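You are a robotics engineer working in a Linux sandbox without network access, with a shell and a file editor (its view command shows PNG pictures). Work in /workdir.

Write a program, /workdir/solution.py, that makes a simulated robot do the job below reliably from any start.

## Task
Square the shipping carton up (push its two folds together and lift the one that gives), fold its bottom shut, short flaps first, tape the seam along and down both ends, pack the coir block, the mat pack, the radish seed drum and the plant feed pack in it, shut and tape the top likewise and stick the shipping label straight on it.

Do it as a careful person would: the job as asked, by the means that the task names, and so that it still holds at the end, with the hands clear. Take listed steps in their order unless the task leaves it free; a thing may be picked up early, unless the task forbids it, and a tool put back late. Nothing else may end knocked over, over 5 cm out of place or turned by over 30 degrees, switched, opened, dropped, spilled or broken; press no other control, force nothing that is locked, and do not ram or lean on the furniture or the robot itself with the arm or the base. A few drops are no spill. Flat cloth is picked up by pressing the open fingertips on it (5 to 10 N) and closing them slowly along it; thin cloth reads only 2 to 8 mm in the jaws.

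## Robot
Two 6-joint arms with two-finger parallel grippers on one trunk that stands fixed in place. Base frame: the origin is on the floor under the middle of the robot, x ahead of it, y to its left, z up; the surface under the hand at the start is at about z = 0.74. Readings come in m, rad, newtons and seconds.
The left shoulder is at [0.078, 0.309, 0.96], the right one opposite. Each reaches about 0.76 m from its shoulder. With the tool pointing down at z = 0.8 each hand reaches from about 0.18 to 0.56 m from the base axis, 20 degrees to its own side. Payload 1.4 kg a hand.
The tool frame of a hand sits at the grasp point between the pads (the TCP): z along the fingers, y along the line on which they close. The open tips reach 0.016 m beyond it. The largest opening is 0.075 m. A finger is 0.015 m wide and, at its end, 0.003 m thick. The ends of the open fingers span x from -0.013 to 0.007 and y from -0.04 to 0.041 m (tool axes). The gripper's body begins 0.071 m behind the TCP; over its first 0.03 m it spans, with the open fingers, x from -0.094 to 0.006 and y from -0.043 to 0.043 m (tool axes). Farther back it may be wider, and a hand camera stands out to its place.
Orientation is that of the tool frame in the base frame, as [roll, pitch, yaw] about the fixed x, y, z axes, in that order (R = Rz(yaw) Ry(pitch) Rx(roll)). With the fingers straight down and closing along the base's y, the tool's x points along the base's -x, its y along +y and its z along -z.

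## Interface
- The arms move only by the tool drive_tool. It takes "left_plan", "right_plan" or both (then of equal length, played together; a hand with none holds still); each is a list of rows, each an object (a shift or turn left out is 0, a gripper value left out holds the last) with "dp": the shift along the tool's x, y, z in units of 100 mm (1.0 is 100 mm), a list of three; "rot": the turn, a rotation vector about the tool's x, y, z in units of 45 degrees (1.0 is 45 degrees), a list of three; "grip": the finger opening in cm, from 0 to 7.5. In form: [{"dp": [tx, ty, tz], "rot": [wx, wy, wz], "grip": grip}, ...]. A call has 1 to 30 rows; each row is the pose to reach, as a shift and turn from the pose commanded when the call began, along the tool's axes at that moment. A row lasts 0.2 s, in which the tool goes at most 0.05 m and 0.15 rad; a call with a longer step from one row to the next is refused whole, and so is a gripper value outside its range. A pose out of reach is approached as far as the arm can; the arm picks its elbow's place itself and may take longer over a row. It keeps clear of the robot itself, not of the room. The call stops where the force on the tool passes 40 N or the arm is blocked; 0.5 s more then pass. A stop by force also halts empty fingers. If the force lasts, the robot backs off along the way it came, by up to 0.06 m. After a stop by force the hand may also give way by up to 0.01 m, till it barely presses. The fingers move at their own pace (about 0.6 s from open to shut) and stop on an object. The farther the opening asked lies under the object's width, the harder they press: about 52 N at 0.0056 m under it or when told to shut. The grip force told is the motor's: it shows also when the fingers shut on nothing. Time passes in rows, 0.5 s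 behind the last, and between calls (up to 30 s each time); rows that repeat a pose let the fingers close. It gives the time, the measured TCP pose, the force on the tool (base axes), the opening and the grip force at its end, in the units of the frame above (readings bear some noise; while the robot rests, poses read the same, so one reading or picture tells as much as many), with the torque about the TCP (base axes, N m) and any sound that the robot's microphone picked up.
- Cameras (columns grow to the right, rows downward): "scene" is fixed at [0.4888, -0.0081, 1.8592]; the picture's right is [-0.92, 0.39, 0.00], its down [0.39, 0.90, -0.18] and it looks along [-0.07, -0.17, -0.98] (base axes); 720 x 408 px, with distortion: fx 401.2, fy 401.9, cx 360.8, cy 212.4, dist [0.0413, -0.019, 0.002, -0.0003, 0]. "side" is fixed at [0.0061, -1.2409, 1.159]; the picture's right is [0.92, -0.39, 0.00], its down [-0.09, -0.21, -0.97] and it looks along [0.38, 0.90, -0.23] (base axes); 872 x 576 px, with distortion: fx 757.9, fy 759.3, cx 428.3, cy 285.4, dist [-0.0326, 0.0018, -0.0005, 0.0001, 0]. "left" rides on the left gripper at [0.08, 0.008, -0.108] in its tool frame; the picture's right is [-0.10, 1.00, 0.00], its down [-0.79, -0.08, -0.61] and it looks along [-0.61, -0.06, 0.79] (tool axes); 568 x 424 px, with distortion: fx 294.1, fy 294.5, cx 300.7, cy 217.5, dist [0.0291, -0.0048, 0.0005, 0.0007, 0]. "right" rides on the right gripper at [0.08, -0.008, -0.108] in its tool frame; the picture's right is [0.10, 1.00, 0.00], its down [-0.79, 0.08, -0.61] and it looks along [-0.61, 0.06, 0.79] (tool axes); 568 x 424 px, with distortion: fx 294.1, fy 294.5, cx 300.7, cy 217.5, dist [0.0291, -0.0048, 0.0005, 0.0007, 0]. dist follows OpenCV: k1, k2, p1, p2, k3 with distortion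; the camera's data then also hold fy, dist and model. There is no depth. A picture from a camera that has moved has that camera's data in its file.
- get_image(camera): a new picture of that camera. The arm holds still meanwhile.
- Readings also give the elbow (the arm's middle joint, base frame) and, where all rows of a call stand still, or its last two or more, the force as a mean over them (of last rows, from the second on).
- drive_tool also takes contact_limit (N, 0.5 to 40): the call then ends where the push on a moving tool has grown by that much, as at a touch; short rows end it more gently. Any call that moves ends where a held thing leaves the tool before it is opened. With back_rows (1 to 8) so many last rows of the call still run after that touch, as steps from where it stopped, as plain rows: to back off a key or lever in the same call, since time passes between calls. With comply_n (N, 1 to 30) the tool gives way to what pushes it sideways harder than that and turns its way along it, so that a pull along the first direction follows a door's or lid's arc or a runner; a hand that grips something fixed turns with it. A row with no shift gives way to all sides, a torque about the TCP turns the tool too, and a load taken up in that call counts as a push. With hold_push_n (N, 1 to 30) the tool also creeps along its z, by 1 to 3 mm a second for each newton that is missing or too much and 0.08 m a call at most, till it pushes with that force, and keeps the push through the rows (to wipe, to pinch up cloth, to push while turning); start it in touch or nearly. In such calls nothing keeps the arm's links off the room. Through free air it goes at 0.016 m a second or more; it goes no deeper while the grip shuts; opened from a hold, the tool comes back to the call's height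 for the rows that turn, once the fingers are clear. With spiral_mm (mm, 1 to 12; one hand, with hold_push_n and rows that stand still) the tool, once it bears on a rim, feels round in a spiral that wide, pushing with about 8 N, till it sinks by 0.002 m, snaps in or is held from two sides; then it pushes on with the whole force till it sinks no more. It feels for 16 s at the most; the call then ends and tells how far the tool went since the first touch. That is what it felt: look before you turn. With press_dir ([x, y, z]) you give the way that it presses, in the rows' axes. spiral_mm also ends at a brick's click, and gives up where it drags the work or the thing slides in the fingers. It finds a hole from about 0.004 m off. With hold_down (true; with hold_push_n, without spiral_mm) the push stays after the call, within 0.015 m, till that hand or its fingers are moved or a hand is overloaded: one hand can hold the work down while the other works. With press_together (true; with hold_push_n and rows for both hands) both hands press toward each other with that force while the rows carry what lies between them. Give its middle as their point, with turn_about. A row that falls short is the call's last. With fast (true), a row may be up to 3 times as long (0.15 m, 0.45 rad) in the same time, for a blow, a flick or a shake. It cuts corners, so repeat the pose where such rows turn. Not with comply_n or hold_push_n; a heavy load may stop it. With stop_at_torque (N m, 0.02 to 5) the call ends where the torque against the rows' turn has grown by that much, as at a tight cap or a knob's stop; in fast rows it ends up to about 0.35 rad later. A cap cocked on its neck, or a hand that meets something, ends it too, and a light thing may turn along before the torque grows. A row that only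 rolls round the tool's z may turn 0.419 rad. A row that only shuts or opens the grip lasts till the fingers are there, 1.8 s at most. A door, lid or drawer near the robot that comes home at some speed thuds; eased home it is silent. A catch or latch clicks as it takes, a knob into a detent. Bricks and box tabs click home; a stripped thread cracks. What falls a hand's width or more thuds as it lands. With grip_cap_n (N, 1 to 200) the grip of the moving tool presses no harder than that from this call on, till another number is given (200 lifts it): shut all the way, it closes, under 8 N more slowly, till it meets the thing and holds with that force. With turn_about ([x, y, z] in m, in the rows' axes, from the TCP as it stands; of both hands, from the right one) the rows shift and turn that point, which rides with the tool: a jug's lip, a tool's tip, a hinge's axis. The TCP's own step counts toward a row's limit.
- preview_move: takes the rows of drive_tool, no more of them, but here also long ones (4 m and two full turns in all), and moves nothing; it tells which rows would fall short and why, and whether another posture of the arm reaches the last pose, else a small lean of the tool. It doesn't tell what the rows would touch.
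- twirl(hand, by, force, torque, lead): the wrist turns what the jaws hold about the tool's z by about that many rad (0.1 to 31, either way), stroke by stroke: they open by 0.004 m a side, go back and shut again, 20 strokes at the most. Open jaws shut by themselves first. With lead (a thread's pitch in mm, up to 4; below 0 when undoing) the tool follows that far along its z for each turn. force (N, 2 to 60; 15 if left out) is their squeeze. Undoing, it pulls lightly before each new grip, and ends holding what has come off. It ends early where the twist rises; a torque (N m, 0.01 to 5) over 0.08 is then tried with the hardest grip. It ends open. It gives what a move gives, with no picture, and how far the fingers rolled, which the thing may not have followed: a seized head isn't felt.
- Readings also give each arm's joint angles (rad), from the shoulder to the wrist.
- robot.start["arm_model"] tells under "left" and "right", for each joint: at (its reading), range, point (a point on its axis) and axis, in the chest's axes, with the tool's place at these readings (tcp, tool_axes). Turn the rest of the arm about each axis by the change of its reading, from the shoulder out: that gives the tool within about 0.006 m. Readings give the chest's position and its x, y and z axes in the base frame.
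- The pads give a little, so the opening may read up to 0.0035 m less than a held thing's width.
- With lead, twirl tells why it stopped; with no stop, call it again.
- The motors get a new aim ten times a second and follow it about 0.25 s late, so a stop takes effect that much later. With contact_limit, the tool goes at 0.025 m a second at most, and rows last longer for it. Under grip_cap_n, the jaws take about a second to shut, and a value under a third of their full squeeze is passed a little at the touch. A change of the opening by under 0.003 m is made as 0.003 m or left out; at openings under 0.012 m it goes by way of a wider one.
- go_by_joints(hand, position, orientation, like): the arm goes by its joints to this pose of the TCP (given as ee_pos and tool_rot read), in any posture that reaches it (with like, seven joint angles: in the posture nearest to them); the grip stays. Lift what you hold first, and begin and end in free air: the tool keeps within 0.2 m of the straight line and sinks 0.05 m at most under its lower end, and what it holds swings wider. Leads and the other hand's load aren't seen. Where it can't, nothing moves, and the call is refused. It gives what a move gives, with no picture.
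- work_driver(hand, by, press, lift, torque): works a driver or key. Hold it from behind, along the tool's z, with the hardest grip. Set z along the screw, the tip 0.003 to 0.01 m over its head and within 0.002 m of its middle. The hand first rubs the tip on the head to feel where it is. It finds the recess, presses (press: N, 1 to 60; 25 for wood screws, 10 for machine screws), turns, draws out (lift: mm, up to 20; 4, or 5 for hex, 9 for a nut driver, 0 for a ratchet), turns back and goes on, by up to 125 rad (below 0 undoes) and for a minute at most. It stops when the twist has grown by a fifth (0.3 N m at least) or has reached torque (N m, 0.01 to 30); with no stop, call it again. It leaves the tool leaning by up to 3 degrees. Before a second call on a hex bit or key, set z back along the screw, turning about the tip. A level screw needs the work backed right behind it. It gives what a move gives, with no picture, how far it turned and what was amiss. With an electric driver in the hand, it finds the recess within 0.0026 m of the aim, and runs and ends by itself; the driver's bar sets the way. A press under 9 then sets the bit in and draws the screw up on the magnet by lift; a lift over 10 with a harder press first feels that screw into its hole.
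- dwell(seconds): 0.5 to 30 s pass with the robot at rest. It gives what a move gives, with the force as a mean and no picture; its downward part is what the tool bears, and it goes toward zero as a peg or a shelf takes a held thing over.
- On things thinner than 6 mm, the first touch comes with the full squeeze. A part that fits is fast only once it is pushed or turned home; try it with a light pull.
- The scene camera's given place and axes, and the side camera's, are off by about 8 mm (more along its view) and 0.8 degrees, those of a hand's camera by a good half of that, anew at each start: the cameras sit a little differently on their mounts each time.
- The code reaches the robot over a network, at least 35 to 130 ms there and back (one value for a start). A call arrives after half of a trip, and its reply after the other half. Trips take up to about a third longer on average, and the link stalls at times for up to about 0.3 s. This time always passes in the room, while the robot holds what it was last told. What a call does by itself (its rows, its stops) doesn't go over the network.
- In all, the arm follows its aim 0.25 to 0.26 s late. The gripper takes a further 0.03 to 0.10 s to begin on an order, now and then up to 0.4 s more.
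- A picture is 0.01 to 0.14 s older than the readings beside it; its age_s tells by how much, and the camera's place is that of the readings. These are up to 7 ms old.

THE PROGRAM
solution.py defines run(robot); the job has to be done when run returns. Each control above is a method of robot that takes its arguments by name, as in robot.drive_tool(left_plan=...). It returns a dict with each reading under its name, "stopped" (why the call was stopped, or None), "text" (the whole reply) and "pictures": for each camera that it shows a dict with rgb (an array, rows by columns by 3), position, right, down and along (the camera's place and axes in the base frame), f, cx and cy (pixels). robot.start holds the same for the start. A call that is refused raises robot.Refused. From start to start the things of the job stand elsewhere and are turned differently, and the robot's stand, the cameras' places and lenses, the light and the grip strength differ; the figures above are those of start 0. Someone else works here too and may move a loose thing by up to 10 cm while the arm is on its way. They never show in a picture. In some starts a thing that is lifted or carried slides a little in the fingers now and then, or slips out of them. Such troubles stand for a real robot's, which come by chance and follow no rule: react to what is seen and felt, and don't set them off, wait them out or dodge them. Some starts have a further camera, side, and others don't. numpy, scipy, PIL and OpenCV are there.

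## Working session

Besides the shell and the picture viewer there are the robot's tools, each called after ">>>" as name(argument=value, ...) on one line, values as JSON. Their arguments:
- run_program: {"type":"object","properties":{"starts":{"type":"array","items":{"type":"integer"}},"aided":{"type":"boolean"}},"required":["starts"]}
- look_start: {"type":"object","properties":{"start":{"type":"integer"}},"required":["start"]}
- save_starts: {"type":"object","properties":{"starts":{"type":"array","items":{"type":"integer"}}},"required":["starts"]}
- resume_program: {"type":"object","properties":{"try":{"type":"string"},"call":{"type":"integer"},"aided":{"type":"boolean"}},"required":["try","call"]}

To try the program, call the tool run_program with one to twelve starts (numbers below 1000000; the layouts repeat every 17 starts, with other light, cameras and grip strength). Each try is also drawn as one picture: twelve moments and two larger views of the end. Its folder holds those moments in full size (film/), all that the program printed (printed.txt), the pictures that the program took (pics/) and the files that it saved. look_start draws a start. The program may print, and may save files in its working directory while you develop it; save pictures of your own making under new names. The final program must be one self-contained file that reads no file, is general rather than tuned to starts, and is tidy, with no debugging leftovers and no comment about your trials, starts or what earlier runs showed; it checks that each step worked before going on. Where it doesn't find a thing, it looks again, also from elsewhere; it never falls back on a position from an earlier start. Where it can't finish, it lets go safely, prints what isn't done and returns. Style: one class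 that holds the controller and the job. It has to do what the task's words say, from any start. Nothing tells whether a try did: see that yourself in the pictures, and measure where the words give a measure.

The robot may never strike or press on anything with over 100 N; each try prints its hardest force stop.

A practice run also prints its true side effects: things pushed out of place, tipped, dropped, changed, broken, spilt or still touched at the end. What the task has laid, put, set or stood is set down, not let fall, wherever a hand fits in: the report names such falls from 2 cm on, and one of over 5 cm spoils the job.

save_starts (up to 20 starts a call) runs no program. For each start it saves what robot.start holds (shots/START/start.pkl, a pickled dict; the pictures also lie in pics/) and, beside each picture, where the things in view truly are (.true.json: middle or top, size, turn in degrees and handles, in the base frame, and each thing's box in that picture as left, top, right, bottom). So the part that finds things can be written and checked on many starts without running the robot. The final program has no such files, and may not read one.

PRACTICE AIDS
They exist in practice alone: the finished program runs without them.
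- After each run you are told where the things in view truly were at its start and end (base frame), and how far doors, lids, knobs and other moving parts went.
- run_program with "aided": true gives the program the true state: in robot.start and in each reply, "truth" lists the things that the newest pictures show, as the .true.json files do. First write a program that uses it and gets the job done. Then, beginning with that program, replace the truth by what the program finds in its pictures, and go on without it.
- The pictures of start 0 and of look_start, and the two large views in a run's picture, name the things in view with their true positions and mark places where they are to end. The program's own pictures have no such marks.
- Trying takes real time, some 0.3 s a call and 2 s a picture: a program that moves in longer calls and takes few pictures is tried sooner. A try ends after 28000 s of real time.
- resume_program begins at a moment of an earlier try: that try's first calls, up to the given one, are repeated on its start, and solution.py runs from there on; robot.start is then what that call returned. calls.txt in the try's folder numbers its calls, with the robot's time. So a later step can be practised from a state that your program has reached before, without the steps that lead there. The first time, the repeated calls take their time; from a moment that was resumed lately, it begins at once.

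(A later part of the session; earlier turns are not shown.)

```bash
cd /workdir && cat src/30_control.py
```

```text
# ---------------------------------------------------------------- the robot and its job

class Packer:
    """The controller of both arms, and the job."""

    def __init__(self, robot):
        self.robot = robot
        self.reading = robot.start
        self.arms = {}
        for hand in SIDE:
            self.arms[hand] = Record(
                q=self.joints(hand), command=self.read_pose(hand), in_step=True, lag=FRICTION_LAG.copy(),
                slack=np.zeros(6), bias=np.zeros(6), error=np.zeros(13), grip=robot.start[hand + "_finger_gap"],
                push=ZERO, contact=TIP, weight=0.0, weight_at=ZERO, held=np.zeros((0, 4)))
        self.table_z = 0.74
        self.things = {}
        self.mounts = {camera: np.zeros(6) for camera in ("left", "right", "scene")}
        self.lenses = {}
        self.first_views = [self.view(camera, robot.start["pictures"][camera]) for camera in self.mounts]

    # ------------------------------------------------------------ readings

    def read_pose(self, hand):
        R = Rotation.from_euler("xyz", self.reading[hand + "_tool_rot"]).as_matrix()
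        return np.array(self.reading[hand + "_ee_pos"], float), R

    def joints(self, hand):
        return inverse(*self.read_pose(hand), hand)[0]

    def pose(self, hand):
        """Where the tool is."""
        return Way(*true_forward(self.joints(hand), hand, self.arms[hand].error))

    def aim(self, hand):
        """Where the tool was last told to be."""
        arm = self.arms[hand]
        return Way(*true_forward(arm.q, hand, arm.error), arm.grip, arm.push)

    def gap(self, hand):
        return self.reading[hand + "_finger_gap"]

    # ------------------------------------------------------------ motion

    def spring_offset(self, hand, q, push):
        """How far the soft joints must be driven past q to bear the load and give the push."""
        arm = self.arms[hand]
        torque = joint_torques(q, hand, arm.weight_at, arm.weight * Z) if arm.weight else 0
        return (torque + (joint_torques(q, hand, arm.contact, push) if np.any(push) else 0)) / STIFFNESS

    def move(self, speed=0.12, joints=False, hold=0, **ways):
        """Moves one or both hands through their ways, in straight lines or by the joints."""
        ways = {hand: way if isinstance(way, list) else [way] for hand, way in ways.items()}
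        legs = max(map(len, ways.values()))
        for hand, given in ways.items():
            ways[hand] = [self.aim(hand)]
            for way in given + given[-1:] * (legs - len(given)):
                ways[hand].append(way if way.grip is not None else way._replace(grip=ways[hand][-1].grip))

        def state(hand, at):
            leg, error = min(int(at), legs - 1), self.arms[hand].error
            (a, b), part = ways[hand][leg:leg + 2], at - leg
            if joints:
                q, room = true_inverse(b.p, b.R, hand, error)
                first = true_inverse(a.p, a.R, hand, error)[0] if leg else self.arms[hand].q
                q = first + part * (q - first)
            else:
                q, room = true_inverse(a.p + part * (b.p - a.p), a.R @ spin(part * unspin(a.R.T @ b.R)), hand, error)
            if room < -0.03:
                raise Trouble(f"the {hand} hand cannot reach that far")
            return q, a.grip + part * (b.grip - a.grip), a.push + part * (b.push - a.push)

        marks, spans = np.linspace(0, legs, 4 * legs + 1), 0.01
        for hand in ways:
            q = np.array([q + self.spring_offset(hand, q, push) / 2 for q, _, push in (state(hand, m) for m in marks)])
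            p, R = forward(q, hand)
            turns = np.maximum(norm(unspin(np.swapaxes(R[:-1], 1, 2) @ R[1:])), np.abs(np.diff(q, axis=0)).max(1) / 1.5)
            spans = np.maximum(spans, np.maximum(norm(np.diff(p, axis=0)) / speed, turns / min(0.62, 0.2 + 3 * speed)))
        times = np.r_[0, np.cumsum(spans)]
        pace = np.r_[0.6, np.ones(max(0, int(np.ceil(times[-1] / 0.2 - 1.6)))), 0.7, 0.3, np.zeros(hold)]
        steps = np.interp(np.cumsum(pace) / pace.sum() * times[-1], times, marks)
        self.play({hand: [state(hand, at) for at in steps] for hand in ways})

    def play(self, states, **options):
        """Drives through rows of (joint angles, grip, push), leading each joint by its friction."""
        paths = {hand: [] for hand in states}
        for row in zip(*states.values()):
            ends, cuts = {}, 1
            for hand, (q, grip, push) in zip(states, row):
                arm = self.arms[hand]
                arm.slack = np.clip(arm.slack + np.clip((q - arm.q) / (0.15 * DEG), -1.2, 1.2), -1, 1)
                arm.bias = arm.bias * np.exp(-np.abs(q - arm.q).max() / 0.3)
                lead = q + arm.slack * arm.lag + arm.bias + self.spring_offset(hand, q, push)
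                p, R = forward(np.clip(lead, Q_LOW + vec(0, 0, 0.3, 0, 0, 0) + 0.01, Q_HIGH - 0.01), hand)
                p0, R0 = (paths[hand] or [arm.command])[-1][:2]
                turn = unspin(R0.T @ R)
                ends[hand] = p0, R0, p - p0, turn, None if grip == arm.grip and not options else grip
                cuts = max(cuts, int(max(norm(p - p0) / 0.049, norm(turn) / 0.146)) + 1)
                arm.q, arm.grip, arm.push = q, grip, push
            for hand, (p, R, shift, turn, grip) in ends.items():
                paths[hand] += [(p + shift * k / cuts, R @ spin(turn * k / cuts), grip) for k in range(1, cuts + 1)]
        count = max(map(len, paths.values()))
        for chunk in np.array_split(np.arange(count), -(-count // 30)):
            self.send({hand: [path[k] for k in chunk] for hand, path in paths.items()}, options)

    def send(self, paths, options):
        plans = {}
        for hand, path in paths.items():
            p0, R0 = self.arms[hand].command
            plans[hand + "_plan"] = [
                {"dp": (R0.T @ (p - p0) * 10).tolist(), "rot": (unspin(R0.T @ R) / (45 * DEG)).tolist(),
                 **({} if grip is None else {"grip": float(np.clip(100 * grip, 0, 7.5))})} for p, R, grip in path]
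        self.reading = self.robot.drive_tool(**plans, **options)
        fault = self.reading["stopped"] or next((key for key in self.reading if "out of reach" in key), None)
        for hand, path in paths.items():
            arm = self.arms[hand]
            arm.command = path[-1][:2]
            if fault:
                arm.command, arm.q, arm.in_step = self.read_pose(hand), self.joints(hand), False
                arm.slack, arm.bias, arm.push = np.zeros(6), np.zeros(6), ZERO
        if fault:
            raise Trouble(f"a move was cut short: {fault}")

    def resync(self, hand):
        """After a stop, makes the robot's commanded pose a known one again. Needs free air."""
        arm = self.arms[hand]
        p, R = forward(arm.q, hand)
        try:
            self.reading = self.robot.go_by_joints(hand=hand, position=p.tolist(), like=np.insert(arm.q, 2, 0).tolist(),
                                                   orientation=Rotation.from_matrix(R).as_euler("xyz").tolist())
        except self.robot.Refused:
            return
        arm.command, arm.in_step = (p, R), not self.reading["stopped"]

    def settle(self, *hands):
        """Takes out what the joints of free hands still lag behind."""
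        for hand in hands:
            arm = self.arms[hand]
            miss = arm.q - self.joints(hand)
            way = np.sign(miss) * (np.abs(miss) > 0.12 * DEG)
            arm.bias = arm.bias + miss * (way * arm.slack > 0.9)
            arm.slack = np.where(way != 0, way, arm.slack)
        self.play({hand: [(self.arms[hand].q, self.arms[hand].grip, self.arms[hand].push)] * 2 for hand in hands})

    def shift(self, hand, by, speed=0.12, push=ZERO, grip=None):
        aim = self.aim(hand)
        self.move(speed, **{hand: Way(aim.p + by, aim.R, grip, push)})

    def set_grip(self, hand, opening, force=200):
        arm = self.arms[hand]
        self.play({hand: [(arm.q, opening, arm.push)]}, grip_cap_n=force)

    # ------------------------------------------------------------ planning

    def balls(self, hand, q=None, grip=None):
        """Balls that fill an arm and what it holds; those of the fingers and of the held thing come last."""
        arm = self.arms[hand]
        local = link_balls(hand, self.gap(hand) if grip is None else grip)
        local[-1] = np.vstack([local[-1], arm.held])
        parts = []
        q = inverse(*true_forward(arm.q if q is None else q, hand, arm.error), hand)[0]
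        for (origin, R), part in zip(links(q, hand), local):
            centres = origin[..., None, :] + part[:, :3] @ np.swapaxes(R, -1, -2)
            parts.append(np.concatenate([centres, np.broadcast_to(part[:, 3:], centres[..., :1].shape)], -1))
        return np.concatenate(parts, -2)

    def clearance(self, hand, balls, touch=(), ignore=(), extra=()):
        """Gap to the surroundings. The fingers and what they hold may meet the things named in touch."""
        centres, radii = balls[..., :3], balls[..., 3]
        blunt = balls.shape[-2] - FINGER_BALLS - len(self.arms[hand].held)
        gaps = [(centres[..., 2] - radii - self.table_z)[..., :blunt if "table" in touch else None].min(-1) + 0.005]
        gaps += [(box_distance(centres[..., 5:, :], box) - radii[..., 5:]).min(-1) - 0.005 for box in ROBOT_BODY]
        solids = [(box, name in touch) for name, thing in self.things.items() if name not in ignore
                  for box in solid(thing)] + [(box, True) for box in extra]
        for box, touched in solids:
            some = slice(5, blunt if touched else None)
            gaps.append((box_distance(centres[..., some, :], box) - radii[..., some]).min(-1))
        if "arm" not in ignore:
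            gaps.append(ball_gap(balls, self.balls(OTHER[hand])) - 0.01)
        return np.min(gaps, 0)

    def rate(self, hand, p, R, grip=0.0, cost=0.0, touch=(), ignore=(), extra=None, ample=0.03, spare=0.3):
        """Costs of candidate runs of tool poses (candidates by steps); extra holds further boxes for each step."""
        p, R = np.broadcast_to(p, R.shape[:-1]), R
        q, room = true_inverse(p, R, hand, self.arms[hand].error)
        room = room.min(1) - (np.abs(np.diff(q, axis=1)).max((1, 2), initial=0) > 1.5)
        cost = cost + 4 * np.maximum(1 - room / spare, 0) ** 2
        keep = np.flatnonzero(room > 0.03)
        if not len(keep):
            raise Trouble(f"no pose of the {hand} hand reaches there")
        keep = keep[np.argsort(cost[keep])[:600]]
        balls = self.balls(hand, q[keep], grip)
        if extra is None:
            gap = self.clearance(hand, balls, touch, ignore).min(1)
        else:
            gap = np.min([self.clearance(hand, balls[:, k], touch, ignore, more) for k, more in enumerate(extra)], 0)
        cost = cost[keep] + 6 * np.maximum(1 - gap / ample, 0) ** 2
        return [Record(index=keep[k], cost=cost[k], gap=gap[k], room=room[keep[k]], balls=balls[k],
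                       ways=[Way(*pose) for pose in zip(p[keep[k]], R[keep[k]])]) for k in np.argsort(cost)[:60]]

    @staticmethod
    def pair(left, right):
        """The best two of the rated runs for both hands at once."""
        best = (np.inf,)
        for a, b in sorted(product(left, right), key=lambda two: two[0].cost + two[1].cost):
            if a.cost + b.cost >= best[0]:
                break
            gap = ball_gap(a.balls[:, 5:], b.balls[:, 5:]).min()
            best = min(best, (a.cost + b.cost + 8 * max(1 - gap / 0.05, 0) ** 2, gap, a, b), key=lambda x: x[0])
        return Record(cost=best[0], gap=best[1], left=best[2], right=best[3])

    def route(self, hand, goal, grip):
        """Joint angles on a clear way to the goal."""
        start = self.arms[hand].q
        ends = self.clearance(hand, self.balls(hand, np.array([start, goal]), grip))

        def clear(a, b, want):
            q = np.linspace(a, b, 3 + int(np.abs(b - a).max(initial=0) / 0.1), axis=-2)
            need = np.minimum(*(gap - 0.004 + 0.04 * norm(q - end) for gap, end in zip(ends, (start, goal))))
            return (self.clearance(hand, self.balls(hand, q, grip)) > np.minimum(need, want)).all(-1)

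        def length(a, b):
            return norm((a - b) * vec(1, 1, 1, 0.7, 0.7, 0.7))

        random = np.random.default_rng(0)
        for want, spread in ((0.03, 0.3), (0.025, 0.6), (0.01, 0.5)):
            if clear(start, goal, want):
                return [goal]
            vias = start + random.uniform(-0.2, 1.2, (400, 1)).clip(0, 1) * (goal - start)
            vias = np.clip(vias + spread * random.normal(vec(0, -0.7, 0, 0, 0, 0), 0.8, (400, 6)), Q_LOW + 0.1, Q_HIGH - 0.1)
            p = forward(vias, hand)[0]
            vias = vias[(vias[:, 2] > 0.6) & (p[:, 0] > 0.05) & (p[:, 0] < 0.7) & (np.abs(p[:, 1]) < 0.68) & (p[:, 2] < 1.35)
                        & (norm(inverse(*forward(vias, hand), hand)[0] - vias) < 0.01)]
            vias = vias[self.clearance(hand, self.balls(hand, vias, grip)) > want]
            vias = vias[np.argsort(length(start, vias) + length(vias, goal))][:100]
            outs, ins = [], []
            for some in np.array_split(vias, 10) if len(vias) >= 10 else []:
                out, back = clear(start, some, want), clear(some, goal, want)
                if (out & back).any():
                    return [some[out & back][0], goal]
                outs, ins = outs + list(some[out]), ins + list(some[back])
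            for a, b in sorted(product(outs, ins), key=lambda v: length(start, v[0]) + length(*v) + length(v[1], goal))[:80]:
                if clear(a, b, want):
                    return [a, b, goal]
        raise Trouble(f"no clear way for the {hand} hand")

    def travel(self, **goals):
        """Brings one hand, or one after the other, through free air to a pose."""
        for hand, goal in goals.items():
            arm = self.arms[hand]
            q, room = true_inverse(goal.p, goal.R, hand, arm.error)
            if room < 0:
                raise Trouble(f"the {hand} hand cannot reach that far")
            if not arm.in_step:
                self.resync(hand)
            route = self.route(hand, q, max(self.gap(hand), goal.grip or 0))
            ways = [Way(*true_forward(via, hand, arm.error)) for via in route[:-1]] + [goal]
            self.move(0.21, joints=True, **{hand: ways})

    def stow(self, *hands, outward=75):
        """Folds arms away to their sides."""
        for hand in hands:
            q = vec(-outward * DEG, -0.35, 2.0, 0.9, np.pi / 2, 0)
            if np.abs(q - self.arms[hand].q).max() > 0.05:
                self.travel(**{hand: Way(*true_forward(q, hand, self.arms[hand].error))})
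```

```bash
cd /workdir && cat src/20_vision.py src/40_look.py src/70_tape.py
```

```text
# ---------------------------------------------------------------- pictures

def project(view, points):
    """Pixels of points; those behind the camera or far outside its field land outside the picture."""
    local = (points - view.p) @ view.R
    x, y = np.moveaxis(np.clip(local[..., :2] / np.maximum(local[..., 2:], 1e-3), -1.6, 1.6), -1, 0)
    (k1, k2, p1, p2, k3), r2 = view.dist, x * x + y * y
    near = np.minimum(r2, 2.0)
    gain = 1 + near * (k1 + near * (k2 + near * k3))
    bent = np.stack([x * gain + 2 * p1 * x * y + p2 * (r2 + 2 * x * x),
                     y * gain + 2 * p2 * x * y + p1 * (r2 + 2 * y * y)], -1)
    return bent * np.diag(view.K)[:2] + view.K[:2, 2]


def rays(view, pixels):
    flat = cv2.undistortPoints(np.asarray(pixels, float).reshape(-1, 1, 2), view.K, view.dist).reshape(-1, 2)
    return np.c_[flat, np.ones(len(flat))] @ view.R.T


def on_level(view, pixels, z):
    along = rays(view, pixels)
    return view.p + along * ((z - view.p[2]) / np.minimum(along[:, 2:], -0.02))


def sample(image, pixels):
    """Values of an image at any array of pixels; zero outside it."""
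    flat = np.asarray(pixels, np.float32).reshape(-1, 2)
    rows = np.pad(flat, ((0, 256 - len(flat) % 256), (0, 0))).reshape(-1, 256, 2)
    values = cv2.remap(image, rows, None, cv2.INTER_LINEAR).reshape((-1,) + image.shape[2:])
    return values[:len(flat)].reshape(np.shape(pixels)[:-1] + image.shape[2:])


def gripper_outline(grip):
    """Corners of the convex parts of a gripper that its own camera sees, in the tool's axes."""
    parts = [vec(*product((0.008, -0.06), (-0.05, 0.05), (-0.069, -0.125)))]
    for s in (-1, 1):
        a, b, c = s * grip / 2, s * (grip / 2 + 0.003), s * (grip / 2 + 0.027)
        parts.append(vec((0.006, a, 0.017), (0.006, b, 0.017), (-0.012, a, 0.017),
                         *product((0.008, -0.094), (a, c), (-0.062, -0.072))))
    return parts


def tints(rgb):
    """Log brightness, redness and blueness."""
    red, green, blue = np.moveaxis(np.log(rgb.astype(np.float32) + 8), -1, 0)
    return np.stack([green, red - green, blue - green], -1)


def corners(box):
    return box.centre + (vec(*product((-1, 1), repeat=3)) * box.half) @ box.axes.T


def behind(eye, points, boxes, shrink=0.0004):
    """Which points the boxes hide from an eye."""
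    hidden = np.zeros(points.shape[:-1], bool)
    for box in boxes:
        start, along = (eye - box.centre) @ box.axes, (points - eye) @ box.axes + 1e-9
        a, b = (shrink - box.half - start) / along, (box.half - shrink - start) / along
        hidden |= np.minimum(a, b).max(-1) < np.minimum(np.maximum(a, b).min(-1), 1)
    return hidden


def outline(view, boxes, spacing=0.008):
    """Points on the silhouette of boxes: the box, the place in it (from -1 to 1) and the outward way in the picture."""
    which, local, along, outward = [], [], [], []
    for k, box in enumerate(boxes):
        eye = (view.p - box.centre) @ box.axes / box.half
        for axis, s, t in product(range(3), (-1, 1), (-1, 1)):
            a, b, count = s * EYE[axis - 1], t * EYE[axis - 2], int(2 * box.half[axis] / spacing)
            if (eye @ a > 1) != (eye @ b > 1):
                local += [a + b + EYE[axis] * ((2 * n + 1) / count - 1) for n in range(count)]
                which, along = which + [k] * count, along + [box.axes[:, axis]] * count
                outward += [box.axes @ (a + b)] * count
    which, local = np.array(which), np.array(local)
    points = spots(boxes, which, local)
    away = unit(np.cross(points - view.p, along))
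    away *= np.sign((away * outward).sum(1))[:, None]
    pixels = project(view, points)
    normal = unit(project(view, points + 1e-4 * np.array(along)) - pixels)[:, ::-1] * (1, -1)
    normal *= np.sign((normal * (project(view, points + 1e-4 * away) - pixels)).sum(1))[:, None]
    free = ~behind(view.p, 2 * (points + 0.0008 * away) - view.p, boxes)
    return which[free], local[free], normal[free]


def spots(boxes, which, local):
    centre, half, axes = (np.array(part)[which] for part in zip(*boxes))
    return centre + apply(axes, local * half)


def find_steps(view, image, pixels, normal, reach):
    """How far along each normal the image falls most steeply, and by how much."""
    width = 1 + reach / 12
    offsets = np.arange(-int(reach + 3 * width), int(reach + 3 * width) + 0.1, 0.5)
    line = pixels[:, None] + offsets[:, None] * normal[:, None]
    fall = -gaussian_filter1d(sample(image, line), 2 * width, order=1) * 5 * width
    valid = minimum_filter1d(sample(view.open, line), int(8 * width))
    best = np.clip((fall * valid * np.exp(-0.5 * (offsets / reach) ** 2)).argmax(1), 1, len(offsets) - 2)
    a, b, c = (fall[np.arange(len(best)), best + k] for k in (-1, 0, 1))
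    peak = valid[np.arange(len(best)), best] * (np.abs(offsets[best]) <= reach)
    return offsets[best] + np.clip((a - c) / np.minimum(a - 2 * b + c, -1e-6) / 4, -1, 1), b * peak


def improve(misses, x, spread, scale, trust=1.0):
    """One robust least-squares step on x, whose parts are known to lie within about spread of zero."""
    miss = misses(x)
    slope = np.column_stack([(misses(x + 1e-3 * step) - miss) / 1e-3 for step in np.diag(spread)])
    step = np.zeros(len(x))
    for _ in range(4):
        weighted = slope.T * trust / (scale ** 2 + (miss + slope @ step) ** 2)
        step = -np.linalg.solve(weighted @ slope + np.eye(len(x)), weighted @ miss + x / spread)
    return x + step * spread

    # ------------------------------------------------------------ looking

    def look(self, camera):
        if camera in SIDE:
            self.reading = self.robot.dwell(seconds=0.5)
        return self.view(camera, self.robot.get_image(camera=camera)["pictures"][camera])

    def view(self, camera, picture):
        """A picture with its camera's data and a mask of the pixels that the robot does not hide."""
        view = Record(camera=camera, rgb=np.ascontiguousarray(picture["rgb"], np.uint8),
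                      K=vec((picture["f"], 0, picture["cx"]), (0, picture.get("fy", picture["f"]), picture["cy"]), Z),
                      dist=np.array(picture.get("dist", np.zeros(5)), float), p=np.array(picture["position"], float),
                      R=spin(unspin(np.column_stack([picture["right"], picture["down"], picture["along"]]))))
        view.given = view.p, view.R
        if camera in SIDE:
            if camera not in self.lenses:
                p, R = self.read_pose(camera)
                self.lenses[camera] = changed(view, rgb=view.rgb[..., 0] * 0, p=R.T @ (view.p - p), R=R.T @ view.R)
            R = view.R @ self.lenses[camera].R.T
            view.q = inverse(view.p - R @ self.lenses[camera].p, R, camera)[0]
        self.locate(view)
        hidden = np.zeros(view.rgb.shape[:2], np.uint8)
        if camera in SIDE:
            p, R = true_forward(view.q, camera, self.arms[camera].error)
            for part in gripper_outline(self.gap(camera)):
                cv2.fillConvexPoly(hidden, cv2.convexHull(project(view, p + part @ R.T).astype(np.int32)), 1)
            hidden = cv2.dilate(hidden, np.ones((15, 15) if self.mounts[camera].any() else (35, 35), np.uint8))
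        for hand in set(SIDE) - {camera}:
            balls = self.balls(hand, self.joints(hand), self.gap(hand))
            for pixel, depth, radius in zip(project(view, balls[:, :3]), (balls[:, :3] - view.p) @ view.R[:, 2], balls[:, 3]):
                if depth > 0.06:
                    cv2.circle(hidden, pixel.astype(int).tolist(), int(view.K[0, 0] * (radius + 0.01) / depth), 1, -1)
        view.open = np.pad(1 - hidden[3:-3, 3:-3], 3)
        return view

    def locate(self, view, error=None, mount=None):
        """Sets a view's camera where the calibration says that it is."""
        mount = self.mounts[view.camera] if mount is None else mount
        p, R = view.given
        if view.camera in SIDE:
            lens = self.lenses[view.camera]
            p, R = true_forward(view.q, view.camera, self.arms[view.camera].error if error is None else error)
            p, R = p + R @ lens.p, R @ lens.R
        view.p, view.R = p + R @ mount[:3], R @ spin(mount[3:])
        return view

    def survey_poses(self, hand, count):
        """Varied postures from which a hand's camera sees the flat carton; the first shows the most of it."""
        carton, lens, random = self.things["carton"], self.lenses[hand], np.random.default_rng(1)
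        yaw, tilt, roll, distance, along, across = random.uniform((-180, 0, -180, 0.17, -0.1, -0.06),
                                                                  (180, 50, 180, 0.42, 0.1, 0.06), (6000, 6)).T
        sight = rot(Z, yaw) @ rot(Y, -tilt) @ DOWN @ rot(Z, roll)
        R = sight @ rot(Y, 22)
        p = carton.p + np.c_[along, across] @ carton.R.T[:2] - distance[:, None] * sight[..., 2] - R @ lens.p
        q, room = true_inverse(p, R, hand, self.arms[hand].error)
        rim = vec(*[(a, b, 0) for a in (-0.18, 0.18) for b in (-0.1, 0, 0.1)],
                  *[(a, b, 0) for b in (-0.125, 0.125) for a in (-0.14, 0, 0.14)]) @ carton.R.T + carton.p
        column, row = np.moveaxis(project(lens, (rim - p[:, None]) @ R) - lens.K[:2, 2], -1, 0)
        seen = (np.abs(column + 15) < 250) & (row > -190) & (row < np.minimum(np.abs(column + 15) * 1.5 - 80, 90))
        keep = np.flatnonzero((room > 0.15) & (seen.reshape(-1, 4, 3).any(2).sum(1) >= 3))[:700]
        keep = keep[self.clearance(hand, self.balls(hand, q[keep], 0)) > 0.055]
        if len(keep) < count:
            raise Trouble("the carton cannot be looked at")
        chosen = [keep[np.argmax(seen[keep].sum(1) - tilt[keep] / 30 - np.abs(q[keep, 5]))]]
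        apart = norm((q[:, None][keep] - q[keep]) * vec(2, 2, 2, 1.2, 1.2, 0.8))
        while len(chosen) < count:
            chosen.append(keep[apart[np.searchsorted(keep, chosen)].min(0).argmax()])
        tour = [chosen.pop(0)]
        while chosen:
            chosen.sort(key=lambda k: np.abs(q[k] - q[tour[-1]]).max())
            tour.append(chosen.pop(0))
        return [Way(p[k], R[k], 0.0) for k in tour]

    def calibrate(self, views, loose=0.03):
        """Fits the errors of arms and cameras, the table's height and the flat carton's place to its outline."""
        carton, table_z = self.things["carton"], self.table_z
        plates = list(carton_plates(carton).values())
        arm_spread = np.r_[vec(1, 1, 1, 4, 2, 2) * DEG, [0.005] * 3, [0.6 * DEG] * 3, 0.08]
        usual = vec(0, 0.5, 1.8, 0.84, 1.57, 0)
        mount_spread = np.r_[[0.004] * 3, [0.4 * DEG] * 3]
        spread = np.r_[arm_spread, arm_spread, mount_spread, mount_spread, 2 * mount_spread, [loose] * 3, 3 * loose]

        def adopt(x):
            for hand, error in zip(SIDE, x[:26].reshape(2, 13).copy()):
                error[6:9] += forward(usual, hand)[0] - true_forward(usual, hand, error * (np.arange(13) // 3 != 2))[0]
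                self.arms[hand].error = error
            self.mounts = dict(zip(self.mounts, x[26:44].reshape(3, 6)))
            self.table_z = table_z + x[46]
            self.things["carton"] = changed(carton, p=carton.p + x[44:47], R=spin(x[47] * Z) @ carton.R)
            for view in views:
                self.locate(view)
            return self.things["carton"]

        def misses(x):
            now = adopt(x)
            return np.concatenate([((project(view, now.p + points @ now.R.T) - found) * normal).sum(1)
                                   for view, points, found, normal in matches])

        warmth = [np.clip(tints(view.rgb) @ np.float32((0, 1, -1)), -0.05, 0.65) for view in views]
        x = np.zeros(len(spread))
        for reach in (80, 60, 40, 25, 12, 6, 4, 3):
            now, matches = adopt(x), []
            boxes = placed(plates, now.p, now.R)
            for view, image in zip(views, warmth):
                which, local, normal = outline(view, boxes)
                pixels = project(view, spots(boxes, which, local))
                offset, fall = find_steps(view, image, pixels, normal, reach if view.camera in SIDE else min(reach, 10))
                good = fall > 0.2
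                matches.append((view, spots(plates, which, local)[good], (pixels + offset[:, None] * normal)[good], normal[good]))
            x = improve(misses, x, spread, reach / 4, 0.15)
        self._dbg = matches, misses(x)
        return np.mean(np.abs(misses(x)) < 1.5)

    # ------------------------------------------------------------ taping

    def take_gun(self, grasp):
        gun, arm = self.things["gun"], self.arms["right"]
        way = Way(gun.p + gun.R @ grasp.p, gun.R @ grasp.R, 0.06)
        self.travel(right=way._replace(p=way.p + 0.07 * Z))
        self.move(0.06, right=way)
        self.settle("right")
        self.set_grip("right", 0)
        del self.things["gun"]
        arm.held = np.c_[(GUN_BALLS[:, :3] - grasp.p) @ grasp.R, GUN_BALLS[:, 3]]
        arm.weight, arm.weight_at, arm.contact = 3.5, (vec(0.11, 0.015, 0) - grasp.p) @ grasp.R, (ROLLER - grasp.p) @ grasp.R
        self.shift("right", 0.07 * Z, 0.08)

    def lay_gun(self, gun, grasp):
        arm, way = self.arms["right"], Way(gun.p + gun.R @ grasp.p, gun.R @ grasp.R)
        self.travel(right=way._replace(p=way.p + 0.07 * Z))
        self.move(0.05, right=way)
        arm.held, arm.weight, arm.contact = np.zeros((0, 4)), 0.0, TIP
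        self.move(right=way._replace(push=-2 * Z))
        self.set_grip("right", 0.06)
        self.things["gun"] = gun
        self.shift("right", 0.07 * Z)

    def parking_place(self):
        """A place for the gun where the hand can take it from either side."""
        gun = self.things["gun"]
        yaw, dx, dy = grid(range(0, 360, 10), *[np.linspace(-0.15, 0.15, 11)] * 2)
        R = rot(Z, yaw)
        p = gun.p + 0.1 * (gun.R - R)[..., 0] + np.c_[dx, dy, 0 * dx]
        poses = [(p + R @ grasp.p + up * Z, R @ grasp.R) for grasp in (PLAIN_GRASP, WORKING_GRASP) for up in (0, 0.07)]
        rooms = np.min([true_inverse(*pose, "right", self.arms["right"].error)[1] for pose in poses], 0)
        q = true_inverse(*poses[2], "right", self.arms["right"].error)[0]
        k = np.argmax(np.minimum(rooms, 0.3) - np.hypot(dx, dy) - 0.2 * (q[:, 5] < 0))
        return changed(gun, p=p[k], R=R[k])

    def gun_at(self, point, lean, push=ZERO):
        """The hand's pose that has the roller's axis at a point in the lid's axes and the handle leaning ahead."""
        lid = self.lid()
        R = lid.R @ rot(Y, -lean) @ np.column_stack([-Z, X, -Y])
        return Way(lid.at(*point) - R @ (ROLLER - WORKING_GRASP.p), R @ WORKING_GRASP.R, None, lid.R @ push)

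    def roller(self):
        lid, pose = self.lid(), self.pose("right")
        return (pose.p + pose.R @ self.arms["right"].contact - lid.p) @ lid.R

    def roll_tape(self, run, until):
        """Leads the roller along its track. It hardly presses at the corners, where the soft arm would jump off."""
        track = np.linspace(-0.22, 0.22, 441)
        points = np.array([tape_track(at)[0] for at in track])
        for _ in range(40):
            target = min(run.at + (0.025 if abs(run.at + 0.012) < 0.075 else 0.011), until)
            point, ahead, inward, lean = tape_track(target)
            firm = np.interp(abs(abs(target) - 0.118), (0.018, 0.04), (0, 1))
            point = point - 0.003 * (1 - firm) * inward
            self.move(0.05, right=self.gun_at(point, lean, ahead + firm * (5 - 2 * inward[2]) * inward + run.extra))
            roller = self.roller()
            miss = point - roller
            run.at = min(target, track[norm(points - roller).argmin()] + 0.004)
            run.extra = np.clip(run.extra + vec(35, 50, 80) * (miss - (firm > 0) * (miss @ inward) * inward), -6, 6)
            log('   roll', target, run.at, roller, run.extra.round(1))
            if run.at > until - 0.001:
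                return
        raise Trouble("the tape gun does not move on")
```

```bash
cd /workdir && cat src/60_carton.py src/75_goods.py
```

```text
    # ------------------------------------------------------------ squaring and turning the carton

    def square_up(self):
        """Pushes the two folds together, lifts the one that gives, and bends the creases far enough to stay square."""
        carton = self.things["carton"]
        u, yaw = carton.R[:, 0], heading(carton.R[:, 0])
        fold = vec(*carton.p[:2], self.table_z + CARD) - (LENGTH + WIDTH * cos(carton.angle)) / 2 * u

        def corner(angle):
            return fold + (LENGTH + WIDTH * cos(angle)) * u + WIDTH * sin(angle) * Z

        def stop(angle, push=ZERO, off=ZERO):
            return by_tip(fold - 0.003 * u + off, leaning(yaw, 30 + angle / 8, yaw + 90), 0.0, push)

        def astride(angle, push=ZERO, off=ZERO):
            """One finger lies on the back wall, the other pushes the corner."""
            tilt = np.interp(angle, (10, 45, 110, 150), (10, 25, 28, 15))
            R, drop = leaning(yaw, -tilt, yaw + 90) @ rot(Y, -min(angle / 3, 15)), 0.06 * sin(tilt)
            beyond = max(-drop * sin(tilt) / cos(tilt), (CARD - (drop - CARD) * cos(angle)) / sin(angle))
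            point = corner(angle) + (beyond - 0.03 * cos(tilt)) * u + (CARD - drop / 2) * Z - TIP_RADIUS * R[:, 2]
            return by_tip(point + off, R, 0.06, push)

        def beside(angle, push=ZERO, off=ZERO):
            R = leaning(yaw, 3, yaw + 90) @ rot(Y, -min(angle / 3, 15))
            return by_tip(corner(angle) + (0.003 + angle / 15000) * u - 0.003 * Z + off, R, 0.0, push)

        def bend(hold, angles, down=0.0):
            forces = [max(4, 0 if down else 190 / angle) * unit(fold - corner(angle)) for angle in angles]
            self.move(0.05, left=[stop(angle, -(f @ u) * u - 3 * Z) for angle, f in zip(angles, forces)],
                      right=[hold(angle, f - down * angle / 100 * Z) for angle, f in zip(angles, forces)])

        self.travel(left=stop(2, off=0.05 * Z - 0.015 * u), right=beside(2, off=0.05 * Z + 0.015 * u))
        self.move(0.05, left=[stop(2, -Z, -0.015 * u), stop(2, 3 * u - 2 * Z)], right=[beside(1, -Z, 0.015 * u), beside(1, -3 * u - Z)])
        force = 26
        self.move(0.04, left=stop(2, force * u - 3 * Z), right=beside(2, -force * u))
        self.move(0.02, right=beside(11, -force * u))
        bend(beside, (20, 30, 45, 60, 75, 85))
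        self.move(0.1, left=stop(2, -2 * Z), right=[beside(angle, off=off * u) for angle, off in ((75, 0), (60, 0), (45, 0), (30, 0.005), (25, 0.03))])
        self.move(0.1, right=[beside(25, off=0.03 * u + 0.06 * Z), astride(40, off=0.03 * (u + Z))], hold=2)
        self.move(0.06, right=[astride(28, off=0.018 * u), astride(20, off=0.01 * u)])
        bend(astride, (30, 45, 60, 75, 90, 100), 4)
        self.shift("left", 0.17 * Z - 0.12 * u)
        self.move(0.05, hold=2, right=[astride(angle, -u - 5 * Z) for angle in (112, 124, 136)])
        self.move(0.06, right=[astride(angle, off=off * (u + Z)) for angle, off in ((130, 0), (110, 0.003), (95, 0.006), (85, 0.012), (80, 0.04))])
        self.things["carton"] = changed(carton, angle=85, p=(fold + corner(85)) / 2)

    def carry_carton(self, end, spot, yaw):
        """Takes the carton by a long flap of one end and stands it at a spot with that end up."""
        carton, plans = self.things["carton"], []
        opening, plates = end * carton.R[:, 1], carton_plates(carton)
        points = np.vstack([corners(plate) for plate in plates.values()])
        axis, tip = unit(np.cross(opening, Z)), np.arccos(min(opening[2], 1)) / DEG
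        for wall, turn in product(("front", "back"), wrap(yaw - heading(carton.R[:, 0]) + vec(0, 180))):
            if carton.R[2] @ plates[wall].centre < -0.03:
                continue
            stages = []
            for raised, part, lift, sag in ((0, 0, 0, tip / 7), (0.3, 0.1, 0.01, 5 + tip / 13), (0.65, 0.3, 0.015, 8),
                                            (0.8, 0.6, 0.015, 5), (0.9, 1, 0.008, 5), (1, 1, -0.002, 0)):
                R = rot(Z, part * turn) @ rot(axis, raised * tip) @ carton.R
                p = vec(*carton.p[:2] + part * (spot - carton.p[:2]), self.table_z + lift - (points @ R[2]).min())
                stages.append(changed(carton, p=p, R=R, flaps={**carton.flaps, (wall, end): -sag}))
            flaps = [placed([carton_plates(stage)[wall, end]], stage.p, stage.R)[0] for stage in stages]
            slant, flip = (a[:, None] for a in grid(range(-60, 61, 10), (0, 180)))
            R = np.array([flap.axes for flap in flaps]) @ rot(Z, slant) @ rot(X, 90 * end) @ rot(Z, flip)
            p = np.array([flap.centre + end * (FLAP / 2 - 0.015) * flap.axes[:, 1] for flap in flaps])
            for hand in SIDE:
                try:
                    plans.append((self.rate(hand, p, R, 0.04, (slant[:, 0] / 50) ** 2 + abs(turn) / 180,
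                                            ignore=("carton", "arm"))[0], hand, stages))
                except Trouble:
                    continue
        best, hand, stages = min(plans, key=lambda plan: plan[0].cost)
        first = best.ways[0]
        self.stow(OTHER[hand])
        self.travel(**{hand: Way(first.p + 0.05 * opening, first.R, 0.04)})
        self.move(0.06, **{hand: first})
        self.set_grip(hand, 0)
        self.move(0.1, **{hand: best.ways[1:]})
        self.set_grip(hand, 0.04)
        self.shift(hand, 0.045 * Z)
        self.things["carton"] = stages[-1]

    def tumble(self):
        """Squeezes the carton between its long walls and gives it a quarter turn: two fingertips drive, the left hand is the pivot."""
        carton = self.things["carton"]
        frame = rot(Z, WORK_YAW + wrap(heading(carton.R[:, 2]) - 90 - WORK_YAW, 180))
        across, turns = frame[:, 1], vec(0, 0, 20, 45, 70, 90, 90)
        points = np.vstack([corners(plate) for plate in carton_plates(carton).values()])
        lows = (rot(across, turns) @ carton.R @ points.T)[:, 2].min(1) - vec(0, 0.02, 0.02, 0.02, 0.02, 0.02, -0.002)
        middles = vec(*carton.p[:2], self.table_z) - lows[:, None] * Z
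        reach = (WIDTH / 2 + CARD + TIP_RADIUS) * across
        start, first, last = (a[:, None] for a in grid(range(50, 81, 5), *[range(0, 31, 5)] * 2))
        slant = first + (last - first) * np.linspace(0, 1, len(turns)) ** 3
        R = frame @ rot(Y, start + turns) @ rot(X, -90) @ rot(Y, slant)
        drive = self.rate("right", middles - reach - R @ TIP, R, 0.06, ((slant / 15) ** 2).mean(1), ignore=("carton", "arm"))[0]
        R = frame @ leaning(*(a[:, None] + 0 * turns for a in grid(range(-90, -40, 10), range(40, 90, 10), range(0, 360, 30))))
        normal = -across @ R[:, 0]
        effort = (4 * normal[:, 1]) ** 2 + (3 * normal[:, 0] - 0.6) ** 2
        pivot = self.rate("left", middles + reach - R @ TIP, R, 0.0, effort, ignore=("carton", "arm"))[0]
        log('turn', start[drive.index], first[drive.index], last[drive.index], normal[pivot.index])

        def ways(steps, force=0.0, off=0.0):
            return {hand: [Way(way.p + off * SIDE[hand] * across, way.R, grip, -force * SIDE[hand] * across) for way in plan.ways[steps]]
                    for hand, plan, grip in (("left", pivot, 0.0), ("right", drive, 0.06))}

        self.travel(**{hand: way[0] for hand, way in ways(slice(1), off=0.025).items()})
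        self.settle(*SIDE)
        self.move(0.04, **ways(slice(1), 10))
        self.pic('side')
        self.move(0.08, **ways(slice(1, 4), 10)); self.pic('side')
        self.move(0.08, **ways(slice(4, None), 10)); self.pic('side')
        self.move(0.04, **ways(slice(-1, None)))
        self.move(0.06, **ways(slice(-1, None), off=0.025))
        self.things["carton"] = changed(carton, p=middles[-1] + 0.002 * Z, R=rot(across, 90) @ carton.R)

    # ------------------------------------------------------------ folding

    def lid(self):
        """The upper face of the standing carton: its middle, and axes along the seam (away), to its left and up."""
        carton = self.things["carton"]
        yaw = WORK_YAW + wrap(heading(carton.R[:, 0]) - WORK_YAW, 180)
        p, R = carton.p + (HEIGHT + CARD) / 2 * Z, rot(Z, yaw)
        return Record(p=p, R=R, yaw=yaw, end=1 if carton.R[2, 1] > 0 else -1, at=lambda *local: p + R @ vec(*local))

    def wall_toward(self, way):
        carton = self.things["carton"]
        return max(WALLS, key=lambda wall: way @ carton.R @ carton_plates(carton)[wall].axes[:, 2])

    def with_flap(self, wall, angle):
        carton = self.things["carton"]
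        return changed(carton, flaps={**carton.flaps, (wall, self.lid().end): angle})

    def on_flap(self, wall, angle, radius=0.055, off=0.0):
        """Where a fingertip is that touches a flap folded by angle, and the way that it pushes."""
        carton, end = self.with_flap(wall, angle), self.lid().end
        flap = placed([carton_plates(carton)[wall, end]], carton.p, carton.R)[0]
        return flap.centre + flap.axes @ vec(0, end * (radius - FLAP / 2), 0.006 + off), -flap.axes[:, 2]

    def fold_pair(self, walls, deepest, force, way_at):
        """Both hands lead opposite flaps round their creases in step, pushing as hard as the card needs."""
        angle = 0
        for _ in range(14):
            target = min(angle + (22 if angle else 12), deepest)
            ways = {hand: way_at(hand, target) for hand in SIDE}
            pushes = {hand: force * min(target / 25, 1) * self.on_flap(wall, (angle + 2 * target) / 3, 0)[1] for hand, wall in walls.items()}
            self.move(0.05, **{hand: ways[hand]._replace(push=pushes[hand]) for hand in SIDE})
            reached = []
            for hand, wall in walls.items():
                hinge, inward = self.on_flap(wall, 0, 0, -0.006)
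                arm = self.on_flap(wall, target)[0] + self.pose(hand).p - ways[hand].p - hinge
                reached.append(np.arctan2(arm @ inward, arm[2]) / DEG + 6)
            angle = max(1, np.mean(reached))
            log('   fold', round(target), np.round(reached), force)
            force = np.clip(force + np.clip((target - angle) / 10, -1, 1.5), 2, 16)
            if angle > deepest - 5:
                self.pic('side')
                return force
        raise Trouble("the flaps do not fold")

    def fold_flaps(self, deepest, seconds):
        """Folds the flaps on the left and right and holds them there a while, since the card springs back.

        Each flap starts between open jaws, where the outer pad pushes it without sliding.
        """
        walls = {hand: self.wall_toward(side * Y) for hand, side in SIDE.items()}
        short = walls["left"] in ("left", "right")

        def way_at(hand, angle, off=0.0, up=0.0):
            inward, side = heading(self.on_flap(walls[hand], 0)[1]), SIDE[hand]
            tilt = np.interp(angle, (100, 150), (18, 3)) if short else np.interp(angle, (15, 50), (18, 48))
            grip = np.interp(angle, (92, 110) if short else (40, 60), (0.04, 0)) * (up < 0.05)
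            R = leaning(inward, tilt, inward + 90 * side) @ rot(Y, angle / 12 - 22)
            apart = ZERO if short else 0.015 * min(angle / 45, 1) * rot(Z, inward - 90)[:, 0]
            return by_tip(self.on_flap(walls[hand], angle, 0.06, off - 0.003)[0] + up * Z - grip / 2 * side * R[:, 1] + apart, R, grip)

        self.travel(**{hand: way_at(hand, 0, 0.015, 0.045) for hand in SIDE})
        self.move(0.06, **{hand: way_at(hand, 0, 0.015) for hand in SIDE})
        self.fold_pair(walls, deepest, 4.5 if short else 6.5, way_at)
        self.robot.dwell(seconds=seconds)
        self.move(0.08, **{hand: [way_at(hand, 0.7 * deepest)._replace(grip=0.0), way_at(hand, deepest / 3, up=0.06)] for hand in SIDE})
        for wall in walls.values():
            self.things["carton"] = changed(self.with_flap(wall, 0.6 * deepest), angle=88)

    def hold_flaps(self):
        """The left hand presses both long flaps down, one finger on each."""
        lid, carton = self.lid(), self.things["carton"]
        walls = [self.wall_toward(side * lid.R[:, 1]) for side in (1, -1)]
        start = np.mean([carton.flaps[wall, lid.end] for wall in walls])

        def way_at(angle, force, up=0.0):
            a, b = (self.on_flap(wall, angle, 0.058)[0] for wall in walls)
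            return by_tip((a + b) / 2 - 0.03 * lid.R[:, 0] + up * Z, lid.R @ leaning(0, 25, 0), min(norm(a - b) - 0.004, 0.075), -force * Z)

        self.travel(left=way_at(start, 0, 0.03)._replace(grip=0.075))
        self.move(0.04, left=[way_at(angle, 20 * (angle - start) / (90 - start)) for angle in np.linspace(start, 90, 4)])

    # ------------------------------------------------------------ the goods

    def raised(self, hand, way, height):
        """The pose so much higher, with the fingers pointing outward as far as the arm needs to get there."""
        p = way.p + height * Z
        R = rot(unit(np.cross(p - arm_foot(hand), Z)), np.arange(0, 60, 3)) @ way.R
        return way._replace(p=p, R=R[np.argmax(true_inverse(p, R, hand, self.arms[hand].error)[1] > 0.15)])

    def pinch(self, hand, name, offset=0.0, best_tilt=0, leeway=40):
        """The best pose to pinch one of the goods near its top; hold is the pose once the pads have squared it."""
        good, size = self.things[name], GOODS[name]
        yaw, tilt, skew, sway = grid(range(0, 360, 15 if "drum" in name else 90 if size[0] == size[1] else 180),
                                     range(-20, 71, 5), (0,) if "drum" in name else range(-30, 31, 10), range(-16, 17, 8))
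        yaw = yaw + heading(good.R[:, 0])
        tip = good.p + rot(Z, yaw)[..., 0] * (tilt / 7000 - offset)[:, None] + (size[2] - 0.009 - np.abs(sway) / 3000)[:, None] * Z
        R = rot(Z, yaw + skew) @ rot(X, sway) @ leaning(0, tilt, 0)
        cost = ((tilt - best_tilt) ** 2 + (2.5 * skew) ** 2 + (5 * sway) ** 2) / leeway ** 2
        best = self.rate(hand, (tip - R @ TIP)[:, None], R[:, None], 0.075, cost, ("table",), (name, "arm"), ample=0.015, spare=0.2)[0]
        k = best.index
        return changed(best, hand=hand, hold=by_tip(tip[k], leaning(yaw[k], tilt[k], yaw[k])))

    def pick(self, name, hand, way):
        good, arm, size = self.things[name], self.arms[hand], GOODS[name]
        self.travel(**{hand: self.raised(hand, way, 0.05)._replace(grip=0.075)})
        self.move(0.06, **{hand: way})
        self.settle(hand)
        self.set_grip(hand, 0, 12)
        if abs(self.gap(hand) - size[1]) > 0.008:
            raise Trouble(f"the {name} is not in the fingers")
        del self.things[name]
        balls = good.p + np.linspace(-0.5, 0.5, 3)[:, None] * (size[0] - size[1]) * good.R[:, 0] + size[2] / 2 * Z
        arm.held = np.c_[(balls - way.p) @ way.R, [0.6 * size[1]] * 3]
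        self.move(0.08, **{hand: self.raised(hand, way, 0.06)})

    def release(self, name, hand, good):
        self.set_grip(hand, GOODS[name][1] + 0.01)
        self.arms[hand].held = np.zeros((0, 4))
        self.things[name] = good

    def relocate(self, name, spots, cost):
        """Sets one of the goods down at one of the spots; cost tells how bad each is for a hand."""
        good, pinch = self.things[name], cheapest(lambda hand: self.pinch(hand, name), SIDE)
        hand, hold = pinch.hand, pinch.hold
        k, turn = grid(range(len(spots)), range(-60, 61, 20))
        turns = rot(Z, heading(spots[k] - arm_foot(hand)) - heading(-hold.R[:, 0]) + turn)
        put = self.rate(hand, (spots[k] + turns @ (hold.p - good.p))[:, None], (turns @ hold.R)[:, None], 0.075,
                        cost(hand)[k] + (turn / 90) ** 2, ("table",), (name, "arm"), ample=0.02)[0]
        way = put.ways[0]
        self.stow(OTHER[hand])
        self.pick(name, hand, pinch.ways[0])
        self.travel(**{hand: self.raised(hand, way, 0.05)})
        self.move(0.05, **{hand: way._replace(push=-Z)})
        self.release(name, hand, changed(good, p=spots[k[put.index]], R=turns[put.index] @ good.R))
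        self.move(**{hand: self.raised(hand, way, 0.05)})

    def free_spots(self, name):
        x, y = grid(np.arange(0.2, 0.8, 0.025), np.arange(-0.7, 0.71, 0.025))
        spots = np.c_[x, y, 0 * x + self.table_z]
        gap = np.min([box_distance(spots + 0.02 * Z, box) for other, thing in self.things.items() if other != name
                      for box in solid(thing)], 0)
        return spots[(gap > GOODS[name][0] / 2 + 0.035) & (x > 0.27)]

    def slot_pose(self, hand, name, slot):
        """How the hand gets lowest over a place in the carton, whose opening is hardly larger than it."""
        lid, size = self.lid(), GOODS[name]
        oblong = size[0] > size[1]
        yaw, skew, tilt, sway, offset, fall = grid((90, 270) if oblong else range(0, 360, 90), (0,) if oblong else range(-40, 41, 20),
                                                   range(-15, 16, 5), range(-12, 13, 4), (0.015, 0.028) if oblong else (0,), (0.006, 0.013, 0.02, 0.03))
        R = lid.R @ leaning(yaw + skew, tilt, yaw + skew) @ rot(X, sway)
        p = slot + (2 * CARD + fall + size[2] / 2)[:, None] * Z + apply(R, offset[:, None] * X + (0.009 - size[2] / 2) * Z - TIP)
        best = self.rate(hand, p[:, None] + vec(0, 0.02, 0.04, 0.065)[:, None] * Z, np.repeat(R[:, None], 4, 1), size[1] + 0.004,
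                         (fall / 0.015) ** 2 + (sway / 20) ** 2 + (tilt / 20) ** 2 + (skew / 60) ** 2, ignore=(name, "arm"), ample=0.01, spare=0.12)[0]
        log('   slot', [a[best.index].item() for a in (yaw, skew, tilt, sway, offset, fall)])
        return changed(best, tilt=tilt[best.index], offset=offset[best.index])

    def pack(self, name, slot):
        good = self.things[name]
        hand = min(SIDE, key=lambda hand: norm(good.p - arm_foot(hand)))
        if norm((good.p - arm_foot(hand))[:2]) > 0.49:
            spots = self.free_spots(name)
            self.relocate(name, spots, lambda hand: ((norm((spots - arm_foot(hand))[:, :2]) - 0.36) / 0.08) ** 2 + 3 * norm(spots - good.p))
            self.find_goods()
            return self.pack(name, slot)
        put = self.slot_pose(hand, name, slot)
        pick = self.pinch(hand, name, put.offset, put.tilt, 12)
        self.stow(OTHER[hand])
        self.pick(name, hand, pick.ways[0])
        entry = self.raised(hand, put.ways[0], HEIGHT + FLAP)
        self.travel(**{hand: entry})
        self.move(0.08, **{hand: put.ways[-1]})
        self.settle(hand)
        self.move(0.04, **{hand: put.ways[0]})
        self.pic(hand)
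        self.release(name, hand, changed(good, p=slot + 2 * CARD * Z, R=rot(Z, heading(put.ways[0].R[:, 0]))))
        self.move(0.08, **{hand: [put.ways[-1], entry]})
```

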